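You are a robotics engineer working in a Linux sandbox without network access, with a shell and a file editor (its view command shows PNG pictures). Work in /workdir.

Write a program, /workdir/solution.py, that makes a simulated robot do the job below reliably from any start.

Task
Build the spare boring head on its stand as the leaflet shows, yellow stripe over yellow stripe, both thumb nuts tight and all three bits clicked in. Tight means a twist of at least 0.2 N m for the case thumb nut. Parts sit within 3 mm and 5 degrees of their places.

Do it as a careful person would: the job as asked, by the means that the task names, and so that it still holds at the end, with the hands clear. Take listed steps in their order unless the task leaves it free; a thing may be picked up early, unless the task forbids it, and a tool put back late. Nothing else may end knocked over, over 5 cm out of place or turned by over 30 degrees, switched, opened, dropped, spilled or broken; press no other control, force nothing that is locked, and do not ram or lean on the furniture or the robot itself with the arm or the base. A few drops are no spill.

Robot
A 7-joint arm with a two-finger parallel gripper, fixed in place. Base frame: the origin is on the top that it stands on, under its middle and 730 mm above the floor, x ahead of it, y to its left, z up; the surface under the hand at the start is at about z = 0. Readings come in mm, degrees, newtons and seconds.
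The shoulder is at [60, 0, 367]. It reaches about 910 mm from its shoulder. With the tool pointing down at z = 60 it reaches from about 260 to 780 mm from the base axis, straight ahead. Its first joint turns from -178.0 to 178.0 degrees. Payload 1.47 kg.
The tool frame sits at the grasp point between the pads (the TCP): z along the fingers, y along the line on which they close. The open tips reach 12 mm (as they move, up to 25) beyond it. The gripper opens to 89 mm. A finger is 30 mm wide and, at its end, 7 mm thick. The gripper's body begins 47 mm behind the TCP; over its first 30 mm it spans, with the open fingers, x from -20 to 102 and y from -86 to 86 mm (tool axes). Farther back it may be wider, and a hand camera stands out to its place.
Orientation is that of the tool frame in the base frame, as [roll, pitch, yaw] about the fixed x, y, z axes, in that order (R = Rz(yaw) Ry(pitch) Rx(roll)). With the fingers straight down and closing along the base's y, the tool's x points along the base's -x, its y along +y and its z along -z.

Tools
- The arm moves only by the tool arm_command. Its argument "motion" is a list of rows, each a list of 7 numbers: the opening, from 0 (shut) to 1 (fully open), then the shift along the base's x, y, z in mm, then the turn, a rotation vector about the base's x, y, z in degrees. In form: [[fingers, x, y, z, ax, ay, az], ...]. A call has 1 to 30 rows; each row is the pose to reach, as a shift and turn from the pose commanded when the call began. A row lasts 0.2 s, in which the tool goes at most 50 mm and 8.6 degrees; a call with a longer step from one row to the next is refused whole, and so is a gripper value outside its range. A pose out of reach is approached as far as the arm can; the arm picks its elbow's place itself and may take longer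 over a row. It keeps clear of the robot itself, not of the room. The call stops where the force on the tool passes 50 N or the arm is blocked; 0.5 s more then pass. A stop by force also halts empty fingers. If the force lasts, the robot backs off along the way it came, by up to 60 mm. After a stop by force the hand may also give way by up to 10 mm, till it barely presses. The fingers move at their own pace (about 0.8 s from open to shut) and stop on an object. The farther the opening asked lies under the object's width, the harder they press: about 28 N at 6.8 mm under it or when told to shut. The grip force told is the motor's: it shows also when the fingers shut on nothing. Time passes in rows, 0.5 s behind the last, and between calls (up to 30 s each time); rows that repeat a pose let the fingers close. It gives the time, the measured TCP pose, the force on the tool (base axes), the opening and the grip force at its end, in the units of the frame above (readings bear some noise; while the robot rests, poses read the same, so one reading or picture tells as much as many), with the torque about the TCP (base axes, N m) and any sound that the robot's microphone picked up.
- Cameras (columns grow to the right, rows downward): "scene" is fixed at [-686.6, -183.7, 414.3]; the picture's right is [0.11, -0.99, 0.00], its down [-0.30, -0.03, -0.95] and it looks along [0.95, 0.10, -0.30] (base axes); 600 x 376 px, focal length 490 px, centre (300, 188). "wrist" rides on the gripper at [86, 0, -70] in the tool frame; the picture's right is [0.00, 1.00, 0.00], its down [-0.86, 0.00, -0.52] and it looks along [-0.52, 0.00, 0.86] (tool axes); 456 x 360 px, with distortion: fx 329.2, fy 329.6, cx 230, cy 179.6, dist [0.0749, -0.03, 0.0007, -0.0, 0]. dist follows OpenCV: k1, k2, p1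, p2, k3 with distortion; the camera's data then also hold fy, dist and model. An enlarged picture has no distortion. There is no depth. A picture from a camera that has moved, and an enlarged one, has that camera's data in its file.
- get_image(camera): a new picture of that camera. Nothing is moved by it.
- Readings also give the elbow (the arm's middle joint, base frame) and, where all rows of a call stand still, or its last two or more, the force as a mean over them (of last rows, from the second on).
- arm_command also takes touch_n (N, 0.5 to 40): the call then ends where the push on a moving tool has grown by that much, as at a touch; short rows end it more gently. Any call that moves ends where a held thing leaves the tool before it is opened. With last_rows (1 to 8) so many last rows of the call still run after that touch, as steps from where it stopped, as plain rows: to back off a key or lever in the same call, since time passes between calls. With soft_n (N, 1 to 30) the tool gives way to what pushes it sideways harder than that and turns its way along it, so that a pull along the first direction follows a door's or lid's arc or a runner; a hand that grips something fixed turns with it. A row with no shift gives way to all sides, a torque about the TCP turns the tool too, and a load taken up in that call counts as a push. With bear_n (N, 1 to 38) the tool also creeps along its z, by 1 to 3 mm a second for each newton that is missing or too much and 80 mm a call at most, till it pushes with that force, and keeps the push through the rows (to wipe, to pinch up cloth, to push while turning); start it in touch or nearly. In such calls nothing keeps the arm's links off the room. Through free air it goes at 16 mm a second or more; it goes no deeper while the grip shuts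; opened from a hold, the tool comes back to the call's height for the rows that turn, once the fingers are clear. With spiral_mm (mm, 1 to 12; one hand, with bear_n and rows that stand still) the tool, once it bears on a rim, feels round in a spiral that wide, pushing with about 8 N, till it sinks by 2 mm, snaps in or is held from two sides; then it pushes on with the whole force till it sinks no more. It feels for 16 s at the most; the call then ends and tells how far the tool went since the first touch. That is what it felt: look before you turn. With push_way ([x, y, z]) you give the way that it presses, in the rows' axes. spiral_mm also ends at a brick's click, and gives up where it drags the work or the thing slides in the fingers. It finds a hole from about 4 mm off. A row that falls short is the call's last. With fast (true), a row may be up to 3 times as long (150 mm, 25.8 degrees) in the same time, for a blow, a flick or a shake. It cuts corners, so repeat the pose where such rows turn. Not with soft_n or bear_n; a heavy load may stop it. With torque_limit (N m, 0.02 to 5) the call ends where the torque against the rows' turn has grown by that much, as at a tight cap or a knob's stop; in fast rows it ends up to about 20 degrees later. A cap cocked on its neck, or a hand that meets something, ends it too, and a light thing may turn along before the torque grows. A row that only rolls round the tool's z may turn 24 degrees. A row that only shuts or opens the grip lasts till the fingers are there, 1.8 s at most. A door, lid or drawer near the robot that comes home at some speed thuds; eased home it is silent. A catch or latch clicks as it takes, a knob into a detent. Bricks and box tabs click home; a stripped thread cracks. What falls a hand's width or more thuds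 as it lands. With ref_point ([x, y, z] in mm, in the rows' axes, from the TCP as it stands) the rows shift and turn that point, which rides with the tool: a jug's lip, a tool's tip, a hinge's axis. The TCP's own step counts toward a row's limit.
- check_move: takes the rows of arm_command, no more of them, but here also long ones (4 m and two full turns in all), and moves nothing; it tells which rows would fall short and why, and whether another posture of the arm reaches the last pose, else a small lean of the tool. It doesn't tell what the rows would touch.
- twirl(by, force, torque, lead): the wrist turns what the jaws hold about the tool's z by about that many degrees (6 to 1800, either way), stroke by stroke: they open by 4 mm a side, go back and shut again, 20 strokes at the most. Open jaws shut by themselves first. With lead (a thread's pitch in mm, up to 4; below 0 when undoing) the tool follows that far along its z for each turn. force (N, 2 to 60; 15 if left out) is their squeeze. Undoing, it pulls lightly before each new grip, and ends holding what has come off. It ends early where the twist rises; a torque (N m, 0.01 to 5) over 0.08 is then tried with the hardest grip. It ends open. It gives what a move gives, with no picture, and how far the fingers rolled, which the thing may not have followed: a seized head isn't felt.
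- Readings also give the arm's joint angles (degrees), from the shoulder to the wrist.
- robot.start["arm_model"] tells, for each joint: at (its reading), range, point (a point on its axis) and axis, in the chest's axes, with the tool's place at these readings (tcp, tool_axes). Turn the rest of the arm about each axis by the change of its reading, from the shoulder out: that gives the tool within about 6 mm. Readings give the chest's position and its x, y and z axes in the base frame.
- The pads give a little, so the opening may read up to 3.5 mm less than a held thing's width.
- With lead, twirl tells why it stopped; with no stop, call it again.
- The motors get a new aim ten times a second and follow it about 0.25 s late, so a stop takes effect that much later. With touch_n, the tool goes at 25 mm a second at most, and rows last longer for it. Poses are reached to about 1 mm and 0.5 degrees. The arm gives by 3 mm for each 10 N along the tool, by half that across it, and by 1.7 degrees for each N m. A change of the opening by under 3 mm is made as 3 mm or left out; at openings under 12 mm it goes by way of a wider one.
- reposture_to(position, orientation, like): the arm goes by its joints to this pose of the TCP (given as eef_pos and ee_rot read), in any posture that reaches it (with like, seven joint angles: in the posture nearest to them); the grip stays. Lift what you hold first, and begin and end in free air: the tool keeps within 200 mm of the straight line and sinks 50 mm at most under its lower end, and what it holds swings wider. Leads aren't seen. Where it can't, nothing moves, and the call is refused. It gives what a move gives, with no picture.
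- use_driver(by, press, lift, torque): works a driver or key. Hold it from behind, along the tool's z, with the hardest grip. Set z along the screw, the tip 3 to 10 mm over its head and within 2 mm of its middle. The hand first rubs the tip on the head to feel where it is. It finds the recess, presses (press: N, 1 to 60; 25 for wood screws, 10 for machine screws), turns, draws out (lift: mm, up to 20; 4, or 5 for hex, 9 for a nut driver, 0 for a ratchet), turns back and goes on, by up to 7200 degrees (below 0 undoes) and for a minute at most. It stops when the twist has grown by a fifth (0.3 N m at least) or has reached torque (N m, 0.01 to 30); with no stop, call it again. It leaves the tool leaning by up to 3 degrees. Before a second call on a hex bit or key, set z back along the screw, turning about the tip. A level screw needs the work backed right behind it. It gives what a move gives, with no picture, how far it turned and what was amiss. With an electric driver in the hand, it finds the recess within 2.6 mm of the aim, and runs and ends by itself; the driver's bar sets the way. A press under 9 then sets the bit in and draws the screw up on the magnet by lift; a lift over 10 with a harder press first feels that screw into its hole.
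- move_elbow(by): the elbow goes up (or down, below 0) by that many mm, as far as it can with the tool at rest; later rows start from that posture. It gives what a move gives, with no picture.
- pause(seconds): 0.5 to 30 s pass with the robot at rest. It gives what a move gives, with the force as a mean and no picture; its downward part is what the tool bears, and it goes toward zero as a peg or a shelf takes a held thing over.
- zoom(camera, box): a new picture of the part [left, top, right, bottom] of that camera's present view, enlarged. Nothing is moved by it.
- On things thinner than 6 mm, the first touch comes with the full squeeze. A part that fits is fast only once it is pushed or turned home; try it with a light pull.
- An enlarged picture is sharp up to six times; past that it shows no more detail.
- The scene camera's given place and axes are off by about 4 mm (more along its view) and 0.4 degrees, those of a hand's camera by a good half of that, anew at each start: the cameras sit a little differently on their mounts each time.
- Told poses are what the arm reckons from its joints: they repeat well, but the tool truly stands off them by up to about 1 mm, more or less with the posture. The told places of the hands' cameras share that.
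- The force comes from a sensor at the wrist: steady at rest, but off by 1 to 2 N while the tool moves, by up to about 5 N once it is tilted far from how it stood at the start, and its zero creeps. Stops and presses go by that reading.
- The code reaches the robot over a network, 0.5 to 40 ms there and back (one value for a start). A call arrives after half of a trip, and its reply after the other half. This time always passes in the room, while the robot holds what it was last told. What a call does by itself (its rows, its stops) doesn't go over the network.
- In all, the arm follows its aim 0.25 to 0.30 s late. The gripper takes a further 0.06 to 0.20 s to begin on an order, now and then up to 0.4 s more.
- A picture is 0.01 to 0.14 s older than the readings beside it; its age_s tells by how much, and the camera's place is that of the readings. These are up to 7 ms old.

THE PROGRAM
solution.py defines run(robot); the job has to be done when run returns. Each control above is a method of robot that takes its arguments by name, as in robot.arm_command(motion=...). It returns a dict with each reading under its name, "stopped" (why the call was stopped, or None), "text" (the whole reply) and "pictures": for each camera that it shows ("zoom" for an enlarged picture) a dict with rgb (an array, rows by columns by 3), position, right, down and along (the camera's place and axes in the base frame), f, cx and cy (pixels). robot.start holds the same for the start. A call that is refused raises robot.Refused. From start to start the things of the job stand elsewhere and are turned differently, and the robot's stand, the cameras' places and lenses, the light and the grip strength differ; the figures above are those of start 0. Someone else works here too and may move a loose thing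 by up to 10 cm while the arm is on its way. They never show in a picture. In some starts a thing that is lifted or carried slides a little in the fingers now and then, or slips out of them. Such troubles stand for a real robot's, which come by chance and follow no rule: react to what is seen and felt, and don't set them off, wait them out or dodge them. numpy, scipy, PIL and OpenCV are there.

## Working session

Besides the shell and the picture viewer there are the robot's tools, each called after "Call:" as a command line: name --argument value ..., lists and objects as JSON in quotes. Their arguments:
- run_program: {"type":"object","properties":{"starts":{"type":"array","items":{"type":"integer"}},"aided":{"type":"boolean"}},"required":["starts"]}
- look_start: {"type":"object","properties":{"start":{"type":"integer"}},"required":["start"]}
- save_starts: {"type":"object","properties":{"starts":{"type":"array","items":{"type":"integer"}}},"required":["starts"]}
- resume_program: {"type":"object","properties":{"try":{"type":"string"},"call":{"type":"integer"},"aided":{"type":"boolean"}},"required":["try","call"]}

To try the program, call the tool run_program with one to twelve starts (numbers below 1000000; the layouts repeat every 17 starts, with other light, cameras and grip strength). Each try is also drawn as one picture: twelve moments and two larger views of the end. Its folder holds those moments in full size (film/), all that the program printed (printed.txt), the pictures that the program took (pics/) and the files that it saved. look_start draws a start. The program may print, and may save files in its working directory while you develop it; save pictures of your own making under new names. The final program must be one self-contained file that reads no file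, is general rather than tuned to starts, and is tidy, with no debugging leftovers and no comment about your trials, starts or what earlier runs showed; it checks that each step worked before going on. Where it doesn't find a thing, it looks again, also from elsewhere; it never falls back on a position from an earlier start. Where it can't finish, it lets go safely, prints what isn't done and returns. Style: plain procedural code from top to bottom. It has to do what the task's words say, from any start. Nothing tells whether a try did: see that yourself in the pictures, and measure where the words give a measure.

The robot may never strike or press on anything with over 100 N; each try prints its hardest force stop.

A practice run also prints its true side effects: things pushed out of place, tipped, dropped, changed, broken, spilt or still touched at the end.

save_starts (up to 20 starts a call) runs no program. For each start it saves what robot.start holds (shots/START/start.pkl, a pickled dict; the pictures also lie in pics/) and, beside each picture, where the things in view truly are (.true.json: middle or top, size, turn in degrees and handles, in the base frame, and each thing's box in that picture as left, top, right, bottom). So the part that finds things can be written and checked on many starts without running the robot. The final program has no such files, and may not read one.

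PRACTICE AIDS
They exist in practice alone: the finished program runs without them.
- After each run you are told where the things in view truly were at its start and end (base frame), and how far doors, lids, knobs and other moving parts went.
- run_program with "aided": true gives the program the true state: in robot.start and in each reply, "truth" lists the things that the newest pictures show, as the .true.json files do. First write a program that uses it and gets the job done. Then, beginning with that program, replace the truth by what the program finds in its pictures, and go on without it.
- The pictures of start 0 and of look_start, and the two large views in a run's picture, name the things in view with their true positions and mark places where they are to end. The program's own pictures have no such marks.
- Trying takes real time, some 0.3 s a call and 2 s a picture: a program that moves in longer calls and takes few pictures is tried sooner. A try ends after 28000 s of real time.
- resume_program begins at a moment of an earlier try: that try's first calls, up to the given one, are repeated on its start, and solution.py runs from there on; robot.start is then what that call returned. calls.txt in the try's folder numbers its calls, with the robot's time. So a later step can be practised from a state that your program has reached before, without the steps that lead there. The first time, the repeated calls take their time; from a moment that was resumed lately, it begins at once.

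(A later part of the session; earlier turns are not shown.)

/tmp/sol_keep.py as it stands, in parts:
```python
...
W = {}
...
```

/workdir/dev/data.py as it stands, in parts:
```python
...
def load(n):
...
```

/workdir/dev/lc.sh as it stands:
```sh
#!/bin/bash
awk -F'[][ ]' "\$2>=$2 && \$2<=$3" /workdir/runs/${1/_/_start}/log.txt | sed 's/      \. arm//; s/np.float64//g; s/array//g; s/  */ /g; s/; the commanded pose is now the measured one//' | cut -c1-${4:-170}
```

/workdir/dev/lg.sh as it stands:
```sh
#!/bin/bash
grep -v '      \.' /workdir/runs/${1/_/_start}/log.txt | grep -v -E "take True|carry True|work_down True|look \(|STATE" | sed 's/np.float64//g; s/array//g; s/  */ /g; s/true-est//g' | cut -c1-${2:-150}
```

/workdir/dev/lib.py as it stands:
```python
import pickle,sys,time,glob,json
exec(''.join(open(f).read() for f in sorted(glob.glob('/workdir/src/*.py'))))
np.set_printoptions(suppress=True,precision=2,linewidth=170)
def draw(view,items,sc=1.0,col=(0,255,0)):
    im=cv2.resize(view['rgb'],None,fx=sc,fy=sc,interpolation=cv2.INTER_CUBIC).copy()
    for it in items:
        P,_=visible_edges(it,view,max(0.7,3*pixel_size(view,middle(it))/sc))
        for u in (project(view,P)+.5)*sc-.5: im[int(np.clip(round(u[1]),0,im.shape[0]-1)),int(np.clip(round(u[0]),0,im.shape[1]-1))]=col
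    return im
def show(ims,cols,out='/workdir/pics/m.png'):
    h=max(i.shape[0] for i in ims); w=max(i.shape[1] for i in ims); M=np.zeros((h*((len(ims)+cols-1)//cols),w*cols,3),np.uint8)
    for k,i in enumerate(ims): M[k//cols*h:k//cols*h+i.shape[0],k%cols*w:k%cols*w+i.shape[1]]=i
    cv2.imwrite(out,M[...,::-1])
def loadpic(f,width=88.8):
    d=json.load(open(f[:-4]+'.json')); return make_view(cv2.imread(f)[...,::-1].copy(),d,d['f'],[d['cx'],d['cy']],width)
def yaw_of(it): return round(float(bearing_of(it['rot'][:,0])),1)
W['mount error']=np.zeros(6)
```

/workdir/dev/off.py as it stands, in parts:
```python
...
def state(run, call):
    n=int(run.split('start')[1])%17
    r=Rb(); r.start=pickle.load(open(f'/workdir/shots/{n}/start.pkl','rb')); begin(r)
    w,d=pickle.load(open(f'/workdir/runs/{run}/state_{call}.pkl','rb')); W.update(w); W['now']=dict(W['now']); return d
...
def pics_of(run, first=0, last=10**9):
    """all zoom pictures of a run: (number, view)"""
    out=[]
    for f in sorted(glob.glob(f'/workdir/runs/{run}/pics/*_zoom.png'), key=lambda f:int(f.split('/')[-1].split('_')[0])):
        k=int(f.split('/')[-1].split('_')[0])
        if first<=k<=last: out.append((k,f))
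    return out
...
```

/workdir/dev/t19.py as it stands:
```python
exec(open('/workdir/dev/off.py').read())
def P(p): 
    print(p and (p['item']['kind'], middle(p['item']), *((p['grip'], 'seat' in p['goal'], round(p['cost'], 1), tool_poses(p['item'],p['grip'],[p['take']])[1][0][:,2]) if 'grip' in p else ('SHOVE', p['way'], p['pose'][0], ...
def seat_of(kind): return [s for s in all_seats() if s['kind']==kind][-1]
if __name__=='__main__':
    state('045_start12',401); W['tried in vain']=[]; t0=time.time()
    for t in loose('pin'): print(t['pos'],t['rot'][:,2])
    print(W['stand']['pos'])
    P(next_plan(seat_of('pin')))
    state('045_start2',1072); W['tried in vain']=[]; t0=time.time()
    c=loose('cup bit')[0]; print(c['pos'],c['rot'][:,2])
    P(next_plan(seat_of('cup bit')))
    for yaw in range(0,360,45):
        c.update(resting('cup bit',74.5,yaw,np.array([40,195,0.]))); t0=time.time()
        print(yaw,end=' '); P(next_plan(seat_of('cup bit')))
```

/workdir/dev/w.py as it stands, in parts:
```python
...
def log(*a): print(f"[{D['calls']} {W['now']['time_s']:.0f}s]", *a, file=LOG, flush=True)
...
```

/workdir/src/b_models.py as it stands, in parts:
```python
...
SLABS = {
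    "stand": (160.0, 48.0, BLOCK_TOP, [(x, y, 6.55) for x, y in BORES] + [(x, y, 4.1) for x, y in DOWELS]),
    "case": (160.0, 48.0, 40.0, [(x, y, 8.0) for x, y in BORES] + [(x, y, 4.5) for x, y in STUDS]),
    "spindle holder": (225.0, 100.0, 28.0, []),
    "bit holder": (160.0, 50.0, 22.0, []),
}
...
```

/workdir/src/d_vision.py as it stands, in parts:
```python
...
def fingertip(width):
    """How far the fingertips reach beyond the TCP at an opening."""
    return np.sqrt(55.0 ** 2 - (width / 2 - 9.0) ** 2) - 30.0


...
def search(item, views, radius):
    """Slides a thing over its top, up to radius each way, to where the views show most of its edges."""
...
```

```bash
cd /workdir; for r in 207 205 216; do echo == $r; dev/lg.sh 050_$r 140 | grep -E "height|FILLED|FAILED|plan|askew" | sed 's/, ([^)]*]), True.*//' | awk '/bush/{f=1} f' | head -42; done
```

```text
== 207
[250 270s] plan ('bush', ([ 336. , -528.1, 9. ]), 0
[280 299s] plan ('bush', ([ 250.3, -463.8, 9. ]), 0
[306 340s] height 0.4 0.77 SEAT  [0.3 1. 2. ] tilt 1 vs 0.0
[306 340s] FILLED bush
[306 340s] plan ('bush', ([ 294.2, -597.9, 9. ]), 0
[329 373s] height -0.2 0.87 SEAT  [-1. 0.7 -0. ] tilt 0 vs 0.0
[329 373s] FILLED bush
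[329 373s] plan ('bush', ([ 370.2, -376.7, 8.6]), 180, ([180. , 13.3, 6. , 3.5]), False, (22.3))
[349 408s] plan ('bush', ([ 458.8, -186. , 9. ]), 180, ([-115. , 13.3, -12. , 2.8]), False, (21.3))
[370 443s] plan ('bush', ([ 458.8, -186. , 9.5]), 90, ([-40. , 13.3, -4. , 0.5]), False, (14.6))
[376 452s] plan ('bush', ([ 461.4, -187.9, 7.1]), 72, ([-20. , 13.3, -10. , 4.2]), False, (10.4))
[394 478s] plan ('bush', ([ 458.8, -186. , 9. ]), 0
[419 516s] height 0.2 0.63 SEAT  [0. 0.9 1. ] tilt 2 vs 0.0
[419 516s] FILLED bush
[419 516s] plan ('drive spindle', ([ 412. , -662.6, 33.9]), 0
[443 554s] height None 0.4 SEAT  [0.3 0. 1. ] tilt 1 vs 0.0
[448 558s] askew_in None
[884 1211s] FAILED drive spindle
== 205
[323 415s] plan ('bush', ([788.2, -87.1, 9. ]), 0, ([10. , 13.3, 0. , 7.2]), False, (8.2))
[343 466s] plan ('pin', ([844.7, -21.9, 3. ]), 89, 'SHOVE', ([ -28.5, -106.3, 0. ]), ([853.9, 4. , 29.1]), ([ 0.4, -0.1, -0.9]))
[388 543s] plan ('pin', ([851.4, -53.4, 6.6]), 91, ([270., 14., -11., 3.]), False, (21.8))
[408 592s] plan ('pin', ([374.8, 114.6, 4. ]), 90
[416 600s] travel FAILED [318.7 94.2 82.9]
[416 600s] plan ('pin', ([374.8, 114.6, 4. ]), 90, ([-85., 14., 0., 2.]), False, (12.5))
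[436 633s] plan ('pin', ([605. , 198.4, 4. ]), 90
[461 666s] height 0.4 0.92 SEAT  [-0.1 0.2 0. ] tilt 180 vs 0.0
[461 666s] FILLED pin
[461 666s] plan ('bush', ([ 639.1, -105. , 9.2]), 0
[480 692s] height -0.1 0.92 SEAT  [-0.1 0.2 0. ] tilt 0 vs 0.0
[480 692s] FILLED bush
[480 692s] plan ('bush', ([ 614. , -204.1, 9.1]), 0
[513 739s] height 0.4 0.87 SEAT  [-0.1 0.2 1. ] tilt 2 vs 0.0
[513 739s] FILLED bush
[513 739s] plan ('bush', ([ -4.2, -364.4, 9. ]), 0
[554 794s] height 0.1 0.9 SEAT  [-0.1 0.2 0. ] tilt 0 vs 0.0
[554 794s] FILLED bush
[554 794s] plan ('drive spindle', ([ 661.4, -207.5, 34. ]), 0
[573 823s] height -0.6 0.85 SEAT  [-0.1 0.2 -1. ] tilt 0 vs 0.0
[573 823s] FILLED drive spindle
[573 823s] plan ('side spindle', ([ 720.7, -144.1, 29.5]), 0
[596 854s] height None 0.38 SEAT  [0.9 0.2 0.5] tilt 2 vs 0.0
[601 858s] askew_in None
[723 1007s] travel FAILED [ 60. -340. 325.]
[758 1112s] travel FAILED [ 60. -340. 325.]
[852 1248s] plan ('side spindle', ([458.8, 186. , 29.5]), 0
[890 1306s] height None 0.35 SEAT  [-3.1 -2.8 0.5] tilt 9 vs 0.0
[895 1311s] askew_in None
[943 1412s] travel FAILED [ 60. -340. 325.]
[1046 1562s] travel FAILED [ 60. -340. 325.]
[1145 1718s] travel FAILED [ 60. -340. 325.]
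[1321 1931s] travel FAILED [ 60. -340. 325.]
[1363 2056s] FAILED side spindle
== 216
[875 1208s] plan ('bush', ([285.1, 732.4, 9. ]), 0, ([15. , 13.3, 0. , 7.2]), False, (8.4))
[895 1244s] plan ('bush', ([281.3, 534.2, 9.1]), 0
[932 1310s] height -0.2 0.61 SEAT  [0.8 1.6 3. ] tilt 10 vs 0.0
[932 1310s] FILLED bush
[932 1310s] plan ('bush', ([395., 0., 9.]), 0
[967 1364s] height 0.2 0.63 SEAT  [-0.2 0.6 2. ] tilt 4 vs 0.0
[967 1364s] FILLED bush
[967 1364s] plan ('bush', ([163.1, 721.1, 10. ]), 86, ([270. , 9. , 0. , 7.5]), False, (17.8))
[981 1411s] plan ('bush', ([163.1, 722. , 9.6]), 88, ([ 95. , 13.3, -10. , 7.2]), False, (17.7))
[994 1460s] plan ('bush', ([163.1, 721.9, 8.8]), 92, ([100. , 13.3, -6. , 4.2]), False, (18.9))
[1013 1521s] plan ('bush', ([500. , 0. , 9.5]), 90, ([65. , 13.3, -1. , 2. ]), False, (17.1))
[1016 1526s] plan ('bush', ([498.4, -3.1, 8.3]), 92, ([-30. , 13.3, -12. , 3.5]), False, (20.5))
[1036 1558s] plan ('bush', ([395., 0., 9.]), 0
[1059 1590s] height 0.2 0.87 SEAT  [-0.3 0.6 -0. ] tilt 0 vs 0.0
[1059 1590s] FILLED bush
[1059 1590s] plan ('drive spindle', ([373. , 694.9, 34. ]), 0
[1324 1917s] height None 0.18 SEAT  [ 69.8 -405.4 -64. ] tilt 98 vs 0.0
[1324 1917s] plan ('drive spindle', ([330.1, -6.4, 12.7]), 98, ([-100. , 50.5, 3. , 5.8]), False, (13.5))
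[1341 1963s] plan ('drive spindle', ([500. , 0. , 12.5]), 98
[1345 1970s] plan ('drive spindle', ([500. , -4.4, 11.5]), 98
[1569 2229s] travel FAILED [364.4 1. 79.8]
[1587 2268s] height None 0.18 SEAT  [ 237.8 -403.4 -64. ] tilt 98 vs 0.0
[1587 2268s] plan ('drive spindle', ([498.4, -4.6, 11.8]), 97
[1644 2353s] travel FAILED [-268.4 88. 325. ]
[1741 2486s] travel FAILED [-268.4 88. 325. ]
[1822 2581s] FAILED drive spindle
```

```bash
cd /workdir; F='s/Mz [^ ]* w [^ ]*//; s/ [0-9]*s\]/]/'; dev/lc.sh 050_207 291 306 130 | sed "$F"; echo; dev/lc.sh 050_205 491 513 130 | sed "$F"; echo;  dev/lc.sh 050_216 905 932 130 | sed "$F"; python3 - <<'EOF'
exec(open('/workdir/dev/lib.py').read())
fs=['050_start207/v0306','050_start207/v0419','050_start207/v0443','050_start205/v0513','050_start205/v0554','050_start205/v0596','050_start216/v0932','050_start216/v0967']
show([cv2.imread(f'runs/{f}_height.jpg')[...,::-1] for f in fs],4)
EOF
```

```text
[291] . rep [239.1, -327.2, 121.5] F [-0.4 0.3 -0.4]  q [-61 7 0 149 0 24 -1] dq 0
[292] hold True 0.74 1 fit-nom [0. 0.1 0.1] 0.3 NOM true-est [-0.9 1. 0.1] tilt 0 vs 0.1 NOW true-est [-0.9 1. 0.1] tilt 0 vs
[293] [239.1, -327.4, 113.8] F [-0.4 0.5 -0.2] 
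[294] {'touch_n': 5.0} [239.4, -327.8, 94.6] F [ 0. -0.1 -0.2] 
[294] carry True
[295] {'touch_n': 4.0} [240.1, -327.7, 90.1] F [ 0.1 -0.1 -0.2]  touch
[296] [239.9, -327.6, 90.1] F [ 2. -1.4 3. ] 
[297] [239.9, -327.3, 89.2] F [ 1.1 -0.3 6.3] 
[298] [240.0, -327.7, 88.3] F [1.6 1.1 7.5] 
[299] {'bear_n': 14.0} [240.4, -328.2, 82.6] F [ 0.5 0.7 12.7] 
[299] wobbled to 47.0
[300] [240.5, -328.3, 82.6] F [ 0.3 -0.2 4.2] 
[301] [240.5, -328.3, 82.6] F [ 0.7 -2.7 2.6] 
[302] [240.5, -328.3, 82.6] F [ 0.8 -1.1 0.3] 
[303] [240.5, -328.3, 82.6] F [ 0.3 -0.7 0.2] 
[303] work_down True
[304] [240.5, -328.3, 82.5] F [ 0.2 -0.2 0.1] 
[305] [240.1, -328.4, 127.9] F [ 0.5 0.1 -0.5] 
[306] height 0.4 0.77 SEAT true-est [0.3 1. 2. ] tilt 1 vs 0.0
[306] FILLED bush
[306] STATE 3 bush real 411
[306] plan ('bush', ([ 294.2, -597.9, 9. ]), 0, ([ 0. , 15.5, -4. , 4.5]), True, (5.7))

[491] . rep [428.6, -54.4, 195.5] F [ 0. 0.2 -0.2]  q [-12 -6 4 147 0 38 -8] dq 4
[492] . rep [429.0, -54.5, 121.8] F [-0.2 0.4 -0.2]  q [-12 7 4 149 -2 24 -7] dq 4
[493] hold True 0.73 1 fit-nom [-0.1 -0.1 0.4] 0.2 NOM true-est [ 0.2 -0.4 -0.1] tilt 1 vs 0.2 NOW true-est [ 0.2 -0.4 -0.1] 
[494] [428.5, -55.0, 113.2] F [ 0.2 0.4 -0.2] 
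[495] {'touch_n': 5.0} [428.5, -55.2, 94.9] F [-0.2 0.1 0.1] 
[495] carry True
[496] {'touch_n': 4.0} [428.8, -55.1, 90.8] F [-0.3 0.1 0.4]  touch
[497] [428.0, -54.6, 90.3] F [0. 0.3 3.4] 
[498] [428.4, -54.8, 89.4] F [-0.7 -0.3 6.3] 
[499] [428.4, -54.8, 89.1] F [-0.3 -0.2 6.4] 
[500] [428.5, -54.7, 88.0] F [-0.6 0. 8. ] 
[501] [428.5, -54.7, 88.0] F [-0.9 0. 3.6] 
[502] [428.5, -54.7, 88.0] F [-0.1 -0.1 0.4] 
[503] {'touch_n': 4.0} [428.5, -54.7, 88.0] F [0.1 0.1 0.6]  touch
[504] [428.5, -54.7, 88.0] F [ 0. -0.3 4.4] 
[505] [428.5, -54.7, 88.0] F [-1.9 0.1 9.4] 
[506] [428.4, -54.7, 87.7] F [-2. 1.1 13.6] 
[507] {'bear_n': 14.0} [428.6, -55.1, 81.9] F [-2.6 0.3 15.6] 
[507] wobbled to 46.1
[508] [428.6, -55.1, 81.9] F [ 2.2 -0.4 1.9] 
[509] [428.6, -55.1, 81.9] F [ 2.1 -0.5 2. ] 
[510] [428.7, -55.1, 81.9] F [ 0.2 -0.3 0.5] 
[510] work_down True
[511] [428.3, -55.1, 81.6] F [-0.4 -0.2 0.4] 
[512] [428.7, -55.4, 127.1] F [-0.2 -0.1 0. ] 
[513] height 0.4 0.87 SEAT true-est [-0.1 0.2 1. ] tilt 2 vs 0.0
[513] FILLED bush
[513] STATE 4 bush real 775
[513] plan ('bush', ([ -4.2, -364.4, 9. ]), 0, ([ 0. , 15.5, 0. , 4.5]), True, (5.6))

[905] [281.2, 533.8, 85.9] F [ 0.3 -0.1 -0.3] 
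[905] take True
[906] . rep [257.8, 477.6, 245.3] F [ 0. -0.1 -0.2]  q [ 65 14 3 114 -1 52 1] dq 1
[907] . rep [261.3, 399.4, 121.7] F [ 0. -0.2 -0.1]  q [ 62 17 2 134 -1 29 4] dq 2
[908] hold True 0.79 1 fit-nom [-0. -0.1 -0.6] 0.4 NOM true-est [-0.3 0.5 0.3] tilt 0 vs 0.1 NOW true-est [-0.3 0.5 0.3] til
[909] [260.9, 399.9, 114.3] F [ 0. -0.1 0.1] 
[910] {'touch_n': 5.0} [260.8, 399.3, 95.7] F [-0.1 0.1 -0.4] 
[910] carry True
[911] {'touch_n': 4.0} [260.9, 399.2, 90.6] F [ 0.2 -0.5 0. ]  touch
[912] [260.8, 399.1, 90.6] F [-0.4 -0.4 3.6] 
[913] [260.9, 399.1, 90.5] F [-1.3 -2.4 8.4] 
[914] {'bear_n': 9.0, 'spiral_mm': 4.0} [261.8, 400.3, 87.0] F [-3.6 1.9 6.9]  the tool went since the first t
[915] [261.8, 400.3, 87.0] F [-2.5 2.9 1. ] 
[916] [261.8, 400.3, 87.0] F [-2.4 3. 1. ] 
[917] [261.8, 400.3, 87.0] F [-2.9 0.9 2. ] 
[918] [261.7, 400.4, 87.0] F [-1.4 2.1 -0.6] 
[919] [261.7, 400.4, 87.0] F [-1.1 2.1 -0.7] 
[920] [261.7, 400.4, 87.0] F [-2.5 0.4 0.6] 
[921] {'touch_n': 4.0} [261.7, 400.5, 87.0] F [-0.4 0.4 -0.1]  touch
[922] [261.7, 400.4, 87.0] F [-1. -0.2 3.6] 
[923] [261.7, 400.4, 86.9] F [-1.4 -0.2 7.2] 
[924] [261.6, 400.4, 86.9] F [-1.2 -3. 13.9] 
[925] {'bear_n': 14.0} [262.0, 400.6, 81.5] F [-0.9 -0.8 14.4] 
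[925] wobbled to 45.5
[926] [262.0, 400.7, 81.5] F [0.9 0.8 4.7] 
[927] [262.0, 400.7, 81.5] F [0.4 2.4 1.9] 
[928] [262.0, 400.7, 81.5] F [0.2 2.4 2. ] 
[929] [262.1, 400.8, 81.5] F [0.2 0.7 0. ] 
[929] work_down True
[930] [262.1, 400.8, 81.5] F [ 0.2 -0.2 0. ] 
[931] [261.6, 400.7, 126.7] F [ 0.1 -0.1 0.1] 
[932] height -0.2 0.61 SEAT true-est [0.8 1.6 3. ] tilt 10 vs 0.0
[932] FILLED bush
[932] STATE 3 bush real 1306
[932] plan ('bush', ([395., 0., 9.]), 0, ([ 0. , 15.5, -4. , 4.5]), True, (5.7))
```

View /workdir/pics/m.png

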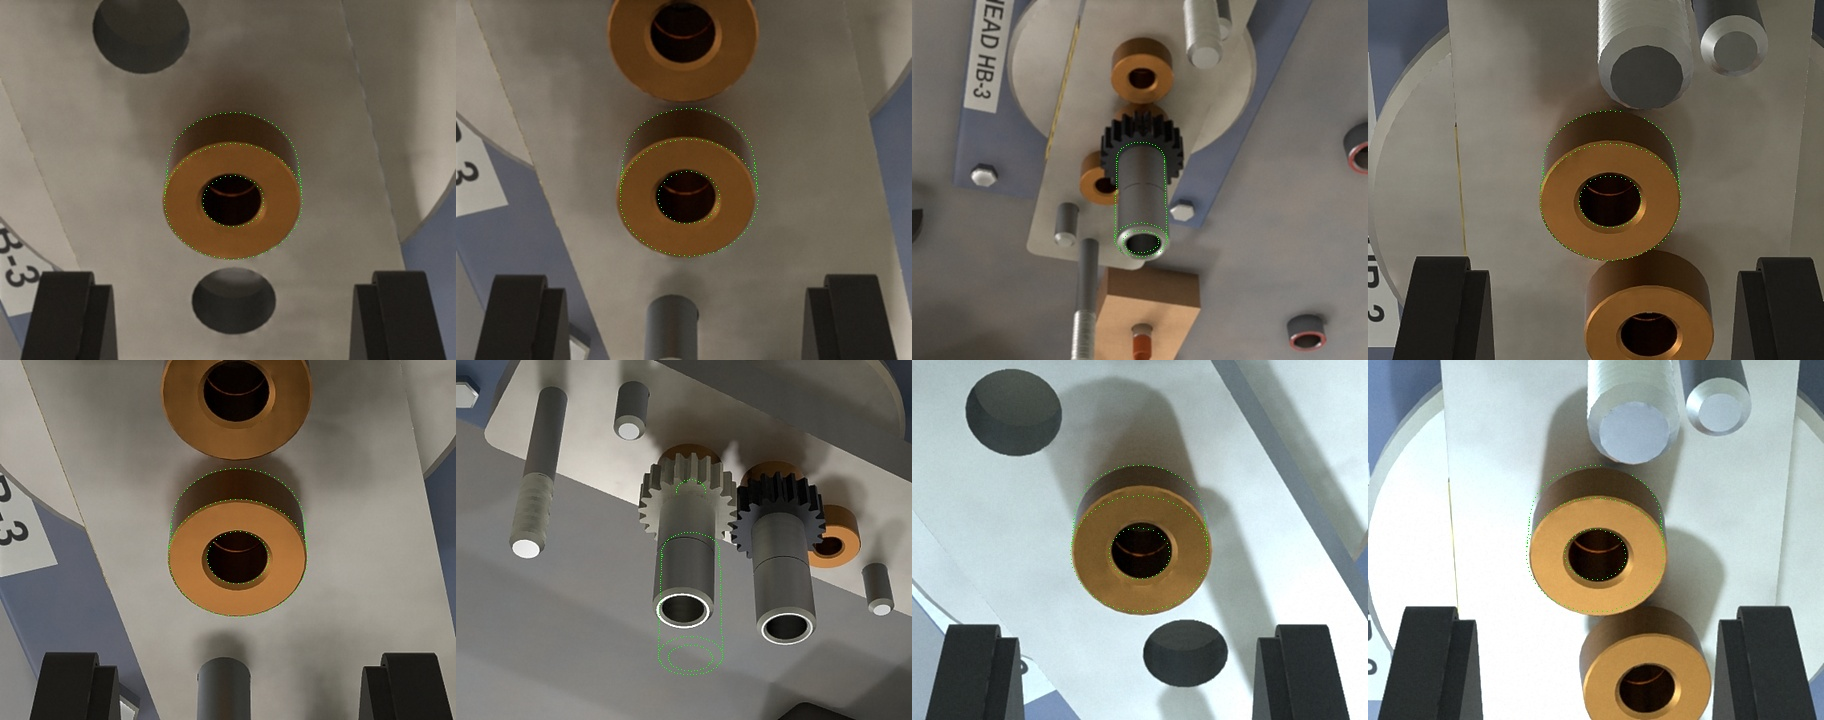

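```bash
cd /workdir; for r in 205 216 207; do echo == $r; dev/lg.sh 050_$r 150 | grep -v -E "inspect|look_for|hold True 0.[6-9]" | awk '/FILLED bush/{exit} {print}' | head -60; done
```

```text
== 205
[85 48s] calibrate True
[99 58s] REFUSED reposture_to it found no way there; nothing moved
[101 59s] REFUSED reposture_to it found no way there; nothing moved
[103 60s] REFUSED reposture_to it found no way there; nothing moved
[103 60s] travel FAILED [ 60. -340. 325.]
[181 163s] BENCH [-1. -0.7 2.4 -0. 0.2 0.1] stand [400.1 -58.2 0. ] -0.0 0.79 None 16 [('sid', (0.55))]
[181 163s] plan ('pin', ([577.4, 64.9, 13.9]), 0, ([ 0., 23., 4., 6.]), True, (4.6))
[229 231s] height 2.5 0.86 SEAT  [-0.1 0.2 3. ] tilt 1 vs 0.0
[249 256s] press None
[255 262s] height -0.6 0.72 SEAT  [-0.1 0.2 0. ] tilt 2 vs 0.0
[255 262s] FILLED pin
[255 262s] plan ('pin', ([796.9, 48.1, 14. ]), 0, ([-10. , 14. , -3. , -2.5]), True, (11.6))
[270 295s] take False
[270 295s] plan ('side spindle', ([833.1, 55.6, 29.8]), 0, ([-20. , 41.5, 0. , 10.2]), False, (8.0))
[287 349s] plan ('pin', ([781.6, 31.2, 2.8]), 90, 'SHOVE', ([ 0., 110., 0.]), ([783.8, 5.3, 29.1]), ([ 0.4, -0. , -0.9]))
[323 415s] plan ('bush', ([788.2, -87.1, 9. ]), 0, ([10. , 13.3, 0. , 7.2]), False, (8.2))
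[343 466s] plan ('pin', ([844.7, -21.9, 3. ]), 89, 'SHOVE', ([ -28.5, -106.3, 0. ]), ([853.9, 4. , 29.1]), ([ 0.4, -0.1, -0.9]))
[388 543s] plan ('pin', ([851.4, -53.4, 6.6]), 91, ([270., 14., -11., 3.]), False, (21.8))
[408 592s] plan ('pin', ([374.8, 114.6, 4. ]), 90, ([-50., 14., -5., -4.]), True, (23.4))
[413 599s] REFUSED reposture_to it found no way there; nothing moved
[414 599s] REFUSED reposture_to it found no way there; nothing moved
[416 600s] REFUSED reposture_to it found no way there; nothing moved
[416 600s] travel FAILED [318.7 94.2 82.9]
[416 600s] take False
[416 600s] plan ('pin', ([374.8, 114.6, 4. ]), 90, ([-85., 14., 0., 2.]), False, (12.5))
[436 633s] plan ('pin', ([605. , 198.4, 4. ]), 90, ([-40. , 14. , -6. , -5.5]), True, (20.3))
[449 653s] REFUSED reposture_to it found no way there; nothing moved
[450 653s] REFUSED reposture_to it found no way there; nothing moved
[461 666s] height 0.4 0.92 SEAT  [-0.1 0.2 0. ] tilt 180 vs 0.0
[461 666s] FILLED pin
[461 666s] plan ('bush', ([ 639.1, -105. , 9.2]), 0, ([ 0. , 15.5, 0. , 4.5]), True, (4.4))
[480 692s] height -0.1 0.92 SEAT  [-0.1 0.2 0. ] tilt 0 vs 0.0
== 216
[85 43s] calibrate True
[86 45s] travel FAILED [-268.4 88. 325. ]
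[189 201s] BENCH [ 0.2 -0.4 -0.2 0.1 0.1 0. ] stand [258.2 399.4 0. ] 90.08 0.73 None 16 [('dri', (0.59)), ('pin', (0.57))]
[189 201s] plan ('pin', ([211.9, 509.8, 9.3]), 64, ([-85., 14., 18., 2.]), False, (25.7))
[208 258s] plan ('pin', ([395., 0., 4.]), 90, ([-50., 14., -5., -4.]), True, (22.8))
[211 269s] REFUSED reposture_to it found no way there; nothing moved
[213 271s] REFUSED reposture_to it found no way there; nothing moved
[215 273s] REFUSED reposture_to it found no way there; nothing moved
[215 273s] travel FAILED [335.3 0. 82.9]
[215 273s] take False
[215 273s] plan ('pin', ([395., 0., 4.]), 90, ([-85., 14., 0., 2.]), False, (12.5))
[233 318s] plan ('pin', ([500., 0., 4.]), 90, ([-40. , 14. , -6. , -5.5]), True, (18.4))
[254 368s] height 0.5 0.63 SEAT  [-0.2 0.6 -0. ] tilt 0 vs 0.0
[254 368s] FILLED pin
[254 368s] plan ('nut', ([210.2, 539.9, 9. ]), 0, ([ 0., 12., 0., 6.]), False, (3.0))
[290 430s] take False
[290 430s] plan ('pin', ([229.8, 510.3, 4. ]), 90, ([270., 14., -11., 3.]), False, (24.1))
[309 475s] plan ('pin', ([500., 0., 4.]), 90, ([-40. , 14. , -6. , -5.5]), True, (21.8))
[321 495s] REFUSED reposture_to it found no way there; nothing moved
[496 693s] work_down False
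[497 695s] travel FAILED [381. 13.9 77.8]
[499 696s] REFUSED reposture_to it found no way there; nothing moved
[504 711s] put_aside [499.9 0.1 12. ]
[516 732s] height None 0.35 SEAT 
[516 732s] plan ('pin', ([499.1, -0.2, 4.1]), 90, ([-40. , 14. , -6. , -5.5]), True, (21.9))
[527 752s] REFUSED reposture_to it found no way there; nothing moved
[706 949s] work_down False
[707 950s] travel FAILED [381.1 13.9 77.8]
[709 952s] REFUSED reposture_to it found no way there; nothing moved
[714 966s] put_aside [500. -0.5 12. ]
[726 985s] height None 0.33 SEAT 
[726 985s] plan ('pin', ([499.5, -0.6, 4.2]), 90, ([-40. , 14. , -6. , -5.5]), True, (21.9))
[737 1005s] REFUSED reposture_to it found no way there; nothing moved
[739 1010s] travel FAILED [222.7 349.3 120. ]
[739 1010s] carry False
[747 1018s] height None 0.32 SEAT  [ 80.7 -37.4 -54. ] tilt 90 vs 0.0
[752 1023s] askew_in None
[798 1070s] plan ('pin', ([326.9, 310.9, 4.1]), 91, ([270., 14., -11., 3.]), False, (21.5))
[817 1127s] plan ('pin', ([500., 0., 4.]), 90, ([-40. , 14. , -6. , -5.5]), True, (21.8))
[821 1135s] take False
[821 1135s] plan ('pin', ([498. , -3.1, 4.5]), 91, ([-40. , 14. , -6. , -5.5]), True, (21.9))
[832 1150s] REFUSED reposture_to it found no way there; nothing moved
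[843 1165s] height 9.0 0.63 SEAT  [-0.3 -0.4 9. ] tilt 2 vs 0.0
[858 1191s] wobbled to [246.8, 349.8, 97.1]
[869 1203s] press None
[875 1208s] height 1.0 0.74 SEAT  [-0.3 0.6 -0. ] tilt 3 vs 0.0
[875 1208s] FILLED pin
[875 1208s] plan ('bush', ([285.1, 732.4, 9. ]), 0, ([15. , 13.3, 0. , 7.2]), False, (8.4))
[895 1244s] plan ('bush', ([281.3, 534.2, 9.1]), 0, ([ 0. , 15.5, 0. , 4.5]), True, (4.4))
[925 1303s] wobbled to 45.5
[932 1310s] height -0.2 0.61 SEAT  [0.8 1.6 3. ] tilt 10 vs 0.0
== 207
[85 49s] calibrate True
[197 184s] BENCH [-0.4 0.3 -0. -0.2 -0. -0.1] stand [ 241.8 -324.9 0. ] -44.9 0.73 None 16 [('sid', (0.57)), ('sid', (0.56)), ('bea', (0.59))]
[197 184s] plan ('pin', ([ 296.1, -429.3, 14. ]), 0, ([ 0., 23., -4., 6.]), True, (4.8))
[221 229s] height -0.0 0.62 SEAT  [ 0.2 0.7 -0. ] tilt 0 vs 0.0
[221 229s] FILLED pin
[221 229s] plan ('pin', ([ 112.9, -329.2, 14.1]), 0, ([ 0., 23., -4., 6.]), True, (5.3))
[250 270s] height 0.3 0.87 SEAT  [ 0.1 1.1 -0. ] tilt 0 vs 0.0
[250 270s] FILLED pin
[250 270s] plan ('bush', ([ 336. , -528.1, 9. ]), 0, ([ 0. , 15.5, 0. , 4.5]), True, (4.4))
[280 299s] take False
[280 299s] plan ('bush', ([ 250.3, -463.8, 9. ]), 0, ([ 0. , 15.5, 0. , 4.5]), True, (4.4))
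[299 333s] wobbled to 47.0
[306 340s] height 0.4 0.77 SEAT  [0.3 1. 2. ] tilt 1 vs 0.0
```

```bash
cd /workdir; cat > dev/t22.py <<'EOF'
exec(open('/workdir/dev/lib.py').read())
import re
for f in sorted(glob.glob('runs/04[3-9]*/log.txt')+glob.glob('runs/05*/log.txt')):
    L=open(f).read().split('\n'); out=[]; kind=None
    for i,l in enumerate(L):
        m=re.search(r'STATE \d+ (\D+) real',l)
        if m: kind=m.group(1)
        if '  press ' in l and kind in('pin','bush','bearing','case'):
            zs=[]
            for k in range(i-1,max(i-12,0),-1):
                m=re.search(r'arm .*?\[([-\d.]+), ([-\d.]+), ([-\d.]+)\] F \[ *([-\d.]+) +([-\d.]+) +([-\d.]+) *\]',L[k])
                if m and float(m.group(6))>28: zs.append(float(m.group(3))); break
            h=[x for x in L[i:i+12] if ' height ' in x]
            m=h and re.search(r'true-est \[ *([-\d.]+) +([-\d.]+) +([-\d.]+) *\]',h[0])
            home={'pin':72+fingertip(0),'bush':65+fingertip(0),'bearing':88+fingertip(15.6),'case':96+fingertip(26)}[kind]
            if zs and m: out.append(f"{kind[:3]} {zs[0]-home:.1f}/{m.group(3)}")
    print(f[5:-8],*out)
EOF
python3 dev/t22.py
```

```text
043_start12
043_start6 bea -1.2/-1. bea -1.0/-1. bea -1.1/-1. bea -1.3/-1.
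043_start8 pin -0.3/-0. bus -0.1/-0. bea -1.3/-1. bea -1.5/-1. bea -1.4/-1.
043_start9 bus 0.1/-0. bea -1.5/-1. bea -1.3/-1. bea -1.3/-1.
045_start10 bea -1.2/-1. bea -1.2/-1. bea -1.0/-1.
045_start12
045_start13 bus 0.4/-0. bea -0.9/-1. bea -0.8/-1. bea -1.0/-1.
045_start2 bus -0.2/-0. bea 14.0/15. bea 9.5/14. bea -1.9/-1. bea -1.5/-1. bea -1.7/-1.
046_start12
047_start206 bus -0.1/-0. bus 0.1/-0. bea -1.6/-1. bea -1.2/-1. bea -1.4/-1.
047_start215 bea -3.4/-1. bea 17.8/13. bea -1.5/-1.
047_start216
047_start220 pin 1.0/-0. bus 0.1/-0. bea -1.6/-1. bea -2.0/-1. bea -1.3/-1.
049_start206 bus 0.0/-0. bea -1.4/-1. bea -1.3/-1. bea -1.6/-1.
049_start220 pin 3.6/4. pin 2.0/3. pin -0.5/0. bus 0.1/0. bus 0.1/0. bea -1.4/-1. bea -1.4/-1.
050_start205 pin -0.3/0.
050_start206 bus 0.0/0. bus -0.1/0. bea -1.7/-1. bea -1.4/-1. bea -1.4/-1.
050_start207
050_start211 pin -0.2/-0. bea -0.9/-1. bea -1.2/-1. bea -2.6/-1.
050_start216 pin -0.4/-0.
050_start218 pin -0.3/0. bea -1.4/-1. bea -1.2/-1. bea -1.4/-1.
```

```bash
cd /workdir; F='s/Mz [^ ]* w / w/; s/ [0-9]*s\]/]/; s/touch_n/t/'; dev/lc.sh 050_216 321 400 130 | sed "$F" | grep -E "'t'|hold|F \[[^]]* [4-9]\.[0-9 ]?\]|F \[[^]]* 1[0-9]\.[0-9 ]?\]" | cut -c1-125; echo ...; dev/lc.sh 050_216 832 843 130 | sed "$F";  echo; dev/lc.sh 050_205 255 323 130 | sed "$F" | grep -v "rep \[" | cut -c1-125
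```

```text
[325] hold True 0.71 1 fit-nom [ 0. 0. -0.2] 0.0 NOM true-est [ 0.3 -0.2 0.4] tilt 178 vs 0.3 NOW true-est [ 0.3 -0.2 0.4] ti
[327] {'t': 5.0} [222.6, 349.2, 92.1] F [-0.2 -0.2 0.3]  w8.0
[328] {'t': 4.0} [222.3, 349.2, 88.0] F [0.1 0. 0.8]  w8.0 touch
[329] [222.2, 349.2, 87.9] F [-0.1 -0.3 5.2]  w8.0
[330] [222.2, 349.2, 87.9] F [ 0.1 -0.3 5.2]  w8.0
[331] [222.1, 349.2, 87.8] F [-0.3 -1.1 8.1]  w8.0
[334] {'t': 3.0} [224.0, 349.1, 88.9] F [-0.6 -0.3 0.7]  w8.0 touch
[335] [224.1, 349.1, 88.8] F [-0.4 0. 5.1]  w8.0
[338] {'t': 3.0} [223.0, 350.8, 88.7] F [-0.6 -0.4 0.3]  w8.0 touch
[339] [222.5, 350.3, 88.2] F [-1.2 -0.6 4.3]  w8.0
[340] [222.2, 350.2, 87.9] F [-1.1 -1.7 6. ]  w8.0
[343] {'t': 3.0} [221.4, 350.6, 88.1] F [-0.4 -0.3 0.7]  w8.0 touch
[345] [221.4, 350.3, 87.6] F [-0.2 -1.6 6.5]  w8.0
[348] {'t': 3.0} [221.3, 349.4, 87.8] F [0.9 0.6 0.1]  w8.0 touch
[350] [221.1, 349.4, 87.5] F [ 1.6 -0.5 7.9]  w8.0
[353] {'t': 3.0} [221.3, 347.6, 88.9] F [-0.6 -0.2 0.5]  w8.0 touch
[354] [221.3, 347.5, 88.8] F [-0.5 0. 5.2]  w8.0
[357] {'t': 3.0} [222.9, 347.1, 89.0] F [-0.2 0. 0.5]  w8.0 touch
[358] [222.9, 347.2, 88.9] F [-0.7 -1.6 5.9]  w8.0
[361] {'t': 3.0} [226.4, 349.2, 88.9] F [-0.6 0. 0.7]  w8.0 touch
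[362] [226.2, 349.2, 88.7] F [ 0.9 -0.3 4.9]  w8.0
[365] {'t': 3.0} [224.8, 351.4, 89.0] F [-0.4 -0.1 1. ]  w8.0 touch
[366] [224.8, 351.3, 88.9] F [-0.2 -0.2 5.2]  w8.0
[369] {'t': 3.0} [224.4, 352.7, 89.0] F [-0.4 -0.2 0.9]  w8.0 touch
[370] [224.4, 352.4, 88.9] F [-0.2 -0.2 5.5]  w8.0
[373] {'t': 3.0} [222.2, 353.7, 89.0] F [-0.2 -0.2 0.7]  w8.0 touch
[374] [222.1, 353.4, 88.9] F [-0.1 0. 5.4]  w8.0
[377] {'t': 3.0} [220.3, 352.7, 88.8] F [-0.1 -0.1 0.6]  w8.0 touch
[378] [220.2, 352.0, 88.8] F [ 0.6 -0.6 4.9]  w8.0
[381] {'t': 3.0} [218.9, 351.1, 88.9] F [-0.6 -0.4 0.7]  w8.0 touch
[382] [219.0, 351.0, 88.8] F [-0.4 -0.2 5. ]  w8.0
[385] {'t': 3.0} [218.7, 349.2, 89.0] F [-0.2 -0.1 0.7]  w8.0 touch
[386] [218.4, 349.0, 88.8] F [1.1 0.2 5. ]  w8.0
[389] {'t': 3.0} [218.7, 347.5, 88.9] F [-0.3 -0.3 0.9]  w8.0 touch
[390] [218.7, 347.3, 88.8] F [-0.2 -0.2 5.2]  w8.0
[393] {'t': 3.0} [220.4, 346.3, 88.9] F [-0.1 -0.2 0.8]  w8.0 touch
[394] [220.3, 346.2, 88.8] F [-0.4 0.1 5.2]  w8.0
[397] {'t': 3.0} [222.4, 345.7, 88.9] F [-0.2 -0.4 0.7]  w8.0 touch
[398] [222.3, 345.6, 88.8] F [-0.2 -0.1 5.2]  w8.0
...
[832] REFUSED reposture_to it found no way there; nothing moved
[833] . rep [407.4, 219.6, 143.3] F [ 0.1 -0.1 -0.2]  w8.0 q [ 49 12 1 145 -84 46 58] dq 0
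[834] . rep [222.5, 349.2, 194.7] F [0.1 0.2 0.1]  w8.0 q [ 62 -2 20 149 -62 46 -48] dq 18
[835] . rep [223.3, 349.4, 119.7] F [ 0.1 0. -0.1]  w8.0 q [ 78 13 2 146 -75 41 -33] dq 3
[836] hold True 0.78 1 fit-nom [0.1 0. 0.5] 0.1 NOM true-est [0.3 0.6 1.2] tilt 1 vs 0.3 NOW true-est [0.3 0.6 1.2] tilt 1 v
[837] [223.2, 349.1, 112.1] F [ 0. -0.1 -0.2]  w8.0
[838] {'t': 5.0} [223.3, 349.3, 92.8] F [0.1 0.1 0. ]  w8.0
[838] carry True
[839] {'t': 4.0} [222.5, 349.2, 86.2] F [-0.4 0.7 -4.6]  w8.0 touch
[839] work_down True
[840] [222.8, 349.3, 86.3] F [1.8 0.7 1.1]  w8.0
[841] [222.4, 348.8, 86.6] F [0.1 0.4 0.4]  w13.6
[842] [193.6, 348.9, 121.1] F [-0.1 -0.1 0.3]  w13.6
[843] height 9.0 0.63 SEAT true-est [-0.3 -0.4 9. ] tilt 2 vs 0.0

[255] height -0.6 0.72 SEAT true-est [-0.1 0.2 0. ] tilt 2 vs 0.0
[255] FILLED pin
[255] STATE 1 pin real 368
[255] plan ('pin', ([796.9, 48.1, 14. ]), 0, ([-10. , 14. , -3. , -2.5]), True, (11.6))
[256] [512.7, -86.7, 176.6] F [0.1 0.2 0. ]  w18.4
[258] look (0.9, ([-0.6, 0.5, 0. ]), 'true-est [-0.3 -0.6 -0. ] tilt 0 vs 0.0')
[259] {'t': 8.0} [782.1, 34.6, 109.5] F [ 0. 0.2 -0.2]  w18.4
[260] {'t': 6.0} [790.4, 42.5, 43.4] F [-0.1 0.1 0.2]  w18.4
[261] {'t': 3.0} [791.0, 43.0, 40.6] F [-0.1 -0.1 0.2]  w18.4
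[262] [791.0, 43.0, 40.5] F [ 0.1 -0.1 0.5]  w8.0
[263] {'t': 22.0} [790.7, 42.6, 62.3] F [-0.1 -0.2 0. ]  w8.0
[264] [790.5, 43.1, 90.3] F [-0.4 0.2 -0.1]  w0.0 stopped in row 3: the held thing left the tool
[265] [790.4, 42.8, 90.2] F [0. 0. 0.]  w88.8
[270] inspect True
[270] look_for True
[270] take False
[270] plan ('side spindle', ([833.1, 55.6, 29.8]), 0, ([-20. , 41.5, 0. , 10.2]), False, (8.0))
[271] [764.6, 104.2, 127.8] F [0.3 0.1 0.1]  w25.2
[273] look (0.69, ([-0.4, -0. , -0. ]), 'true-est [ 0.3 -0.5 0.2] tilt 0 vs 0.0')
[274] {'t': 8.0} [810.1, 73.3, 120.7] F [ 0.4 -0.2 0.1]  w25.2
[275] {'t': 6.0} [827.5, 58.9, 58.1] F [-0.2 0.2 -0.2]  w25.2
[276] {'t': 3.0} [828.7, 58.4, 55.8] F [ 0.2 0.1 -0.2]  w25.2
[277] [828.7, 58.5, 55.9] F [-0.1 0.1 0.1]  w14.8
[278] {'t': 22.0} [828.7, 58.4, 77.6] F [-0.2 0.1 -0.6]  w14.8
[279] [828.6, 58.6, 105.9] F [-0.3 0.1 -0.6]  w14.8
[279] take True
[281] hold True 0.64 5 fit-nom [-0.4 -0.2 -2.2] 0.7 NOM true-est [ 0.3 -0.3 -1.4] tilt 1 vs 0.3 NOW true-est [ 0.3 -0.3 -1.4]
[282] [463.3, 188.1, 77.6] F [-0.4 0.1 -0.6]  w14.8
[283] {'t': 5.0} [463.3, 188.2, 58.7] F [ 0.2 -0.1 0. ]  w14.8
[283] carry True
[284] {'t': 2.0} [463.2, 188.1, 57.3] F [0.3 0.1 0.9]  w14.8 touch
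[285] [463.2, 188.1, 57.3] F [ 0.6 -0.3 0.6]  w14.8
[286] [463.2, 188.1, 57.3] F [ 0.2 -0.1 0.5]  w22.8
[287] [477.1, 194.1, 99.8] F [ 0. -0.1 0.3]  w23.2
[287] plan ('pin', ([781.6, 31.2, 2.8]), 90, 'SHOVE', ([ 0., 110., 0.]), ([783.8, 5.3, 29.1]), ([ 0.4, -0. , -0.9]))
[288] [477.0, 194.1, 99.6] F [0. 0. 0.]  w0.0
[290] {'t': 3.0} [770.5, 5.1, 56.6] F [ 0.1 0.3 -0.2]  w0.0 touch
[291] [740.6, 5.3, 119.8] F [-0.3 0.2 -0.3]  w0.0
[292] [740.6, 5.3, 119.7] F [-0.3 0. -0.6]  w88.8
[296] inspect True
[297] [768.3, -33.5, 116.4] F [-0.3 0. -0.2]  w88.8
[318] [474.8, 111.3, 325.1] F [-0.1 -0.3 0. ]  w88.8
[323] inspect True
[323] look_for True
[323] plan ('bush', ([788.2, -87.1, 9. ]), 0, ([10. , 13.3, 0. , 7.2]), False, (8.2))
```

```bash
cd /workdir; cat > dev/t20.py <<'EOF'
exec(open('/workdir/dev/t19.py').read().split("if __name__")[0])
run='050_start205'
for c in (255,461):
    d=state(run,c)
    for t in W['things']:
        if t['kind'] in SLABS: print(t['kind'],t['pos'],yaw_of(t),round(t['match'],2))
T=json.load(open(glob.glob('shots/1/pics/*scene.true.json')[0])); T=T['things'] if isinstance(T,dict) else T
print([(t['name'],t['centre'],t['yaw']) for t in T if 'holder' in t['name']])
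Z=[int(l.split()[0]) for l in open(f'runs/{run}/calls.txt') if 'zoom' in l]; PZ=dict(zip(Z,[f for k,f in pics_of(run)]))
c=[z for z in Z if 253<z<268 or 287<z<294 or 315<z<321 or 340<z<352]; print(c)
show([cv2.imread(PZ[z])[...,::-1] for z in c[:12]],4)
EOF
python3 dev/t20.py;  F='s/Mz [^ ]* w / w/; s/ [0-9]*s\]/]/; s/touch_n/t/';dev/lc.sh 050_205 343 408 130 | sed "$F" | grep -v "rep \[" | cut -c1-125
```

```text
stand [400.08 -58.16   0.  ] -0.0 0.79
spindle holder [655.44 -13.29   0.  ] 0.0 0.81
bit holder [ 234.77 -182.55    0.  ] 163.1 0.83
case [193.37 121.02   0.  ] -1.8 0.68
stand [400.08 -58.16   0.  ] -0.0 0.79
bit holder [ 234.77 -182.55    0.  ] 163.1 0.83
case [193.37 121.02   0.  ] -1.8 0.68
spindle holder [654.83 -13.19   0.  ] 0.1 0.84
[]
[255, 264, 267, 291, 293, 317, 320, 351]
[343] [-2.3, -354.1, 73.4] F [-0.2 0.3 0.2]  w27.2
[343] plan ('pin', ([844.7, -21.9, 3. ]), 89, 'SHOVE', ([ -28.5, -106.3, 0. ]), ([853.9, 4. , 29.1]), ([ 0.4, -0.1, -0.9]))
[344] [-2.4, -354.2, 73.3] F [-0.2 -0.1 -0.3]  w0.0
[349] {'t': 3.0} [853.7, 4.2, 28.9] F [-0.2 0.1 0.3]  w0.0
[350] {'t': 7.0} [825.3, -102.0, 29.6] F [-0.1 0. 0. ]  w0.0
[351] [796.7, -94.8, 93.0] F [ 0. -0.1 0.1]  w0.0
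[352] [796.7, -94.8, 93.0] F [-0.1 0.1 0.1]  w88.8
[356] inspect True
[357] [783.7, -71.7, 116.1] F [ 0.1 -0.1 0.1]  w88.8
[383] [670.1, 0.1, 325.1] F [0.1 0.4 0.1]  w88.8
[388] inspect True
[388] look_for True
[388] plan ('pin', ([851.4, -53.4, 6.6]), 91, ([270., 14., -11., 3.]), False, (21.8))
[389] [809.9, -11.5, 121.0] F [ 0.2 -0.1 0. ]  w37.6
[392] look (0.81, ([ 2.6, 0.4, -0.6]), 'true-est [ 0. 0. -2.] tilt 90 vs 90.6')
[393] {'t': 8.0} [803.7, -23.2, 80.0] F [0.4 0.3 0. ]  w37.6
[394] {'t': 6.0} [846.0, -48.2, 31.7] F [-0.3 0.1 0. ]  w37.6
[395] {'t': 3.0} [846.7, -49.1, 29.6] F [-0.1 -0.2 0. ]  w37.6
[396] {'t': 2.5} [847.3, -48.5, 28.3] F [ 0. -0.2 0.3]  w37.6 touch
[397] [847.4, -49.4, 28.9] F [ 0. -0. 0.7]  w28.0
[398] {'t': 22.0} [847.6, -49.1, 50.0] F [ 0. -0.2 -0.4]  w28.0
[399] [847.4, -48.9, 77.9] F [ 0.2 -0.1 0.2]  w28.0
[399] take True
[402] hold True 0.75 1 fit-nom [-0. 0. -1.2] 0.0 NOM true-est [-0.4 -0.5 -2. ] tilt 91 vs 89.9 NOW true-est [-0.4 -0.5 -2. ] 
[403] [370.9, 124.6, 47.8] F [-0.2 -0.5 -0.1]  w28.0
[404] {'t': 5.0} [371.2, 125.1, 29.0] F [-0.2 0.2 0.3]  w28.0
[404] carry True
[405] {'t': 2.0} [371.0, 125.2, 27.1] F [-0.3 0.4 0.2]  w28.0 touch
[406] [371.1, 125.2, 27.1] F [-0.1 0.3 0.1]  w28.0
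[407] [371.0, 125.2, 27.1] F [-0.1 0.2 0. ]  w36.0
[408] [370.6, 124.6, 72.3] F [0.3 0.3 0.1]  w36.0
[408] plan ('pin', ([374.8, 114.6, 4. ]), 90, ([-50., 14., -5., -4.]), True, (23.4))
```

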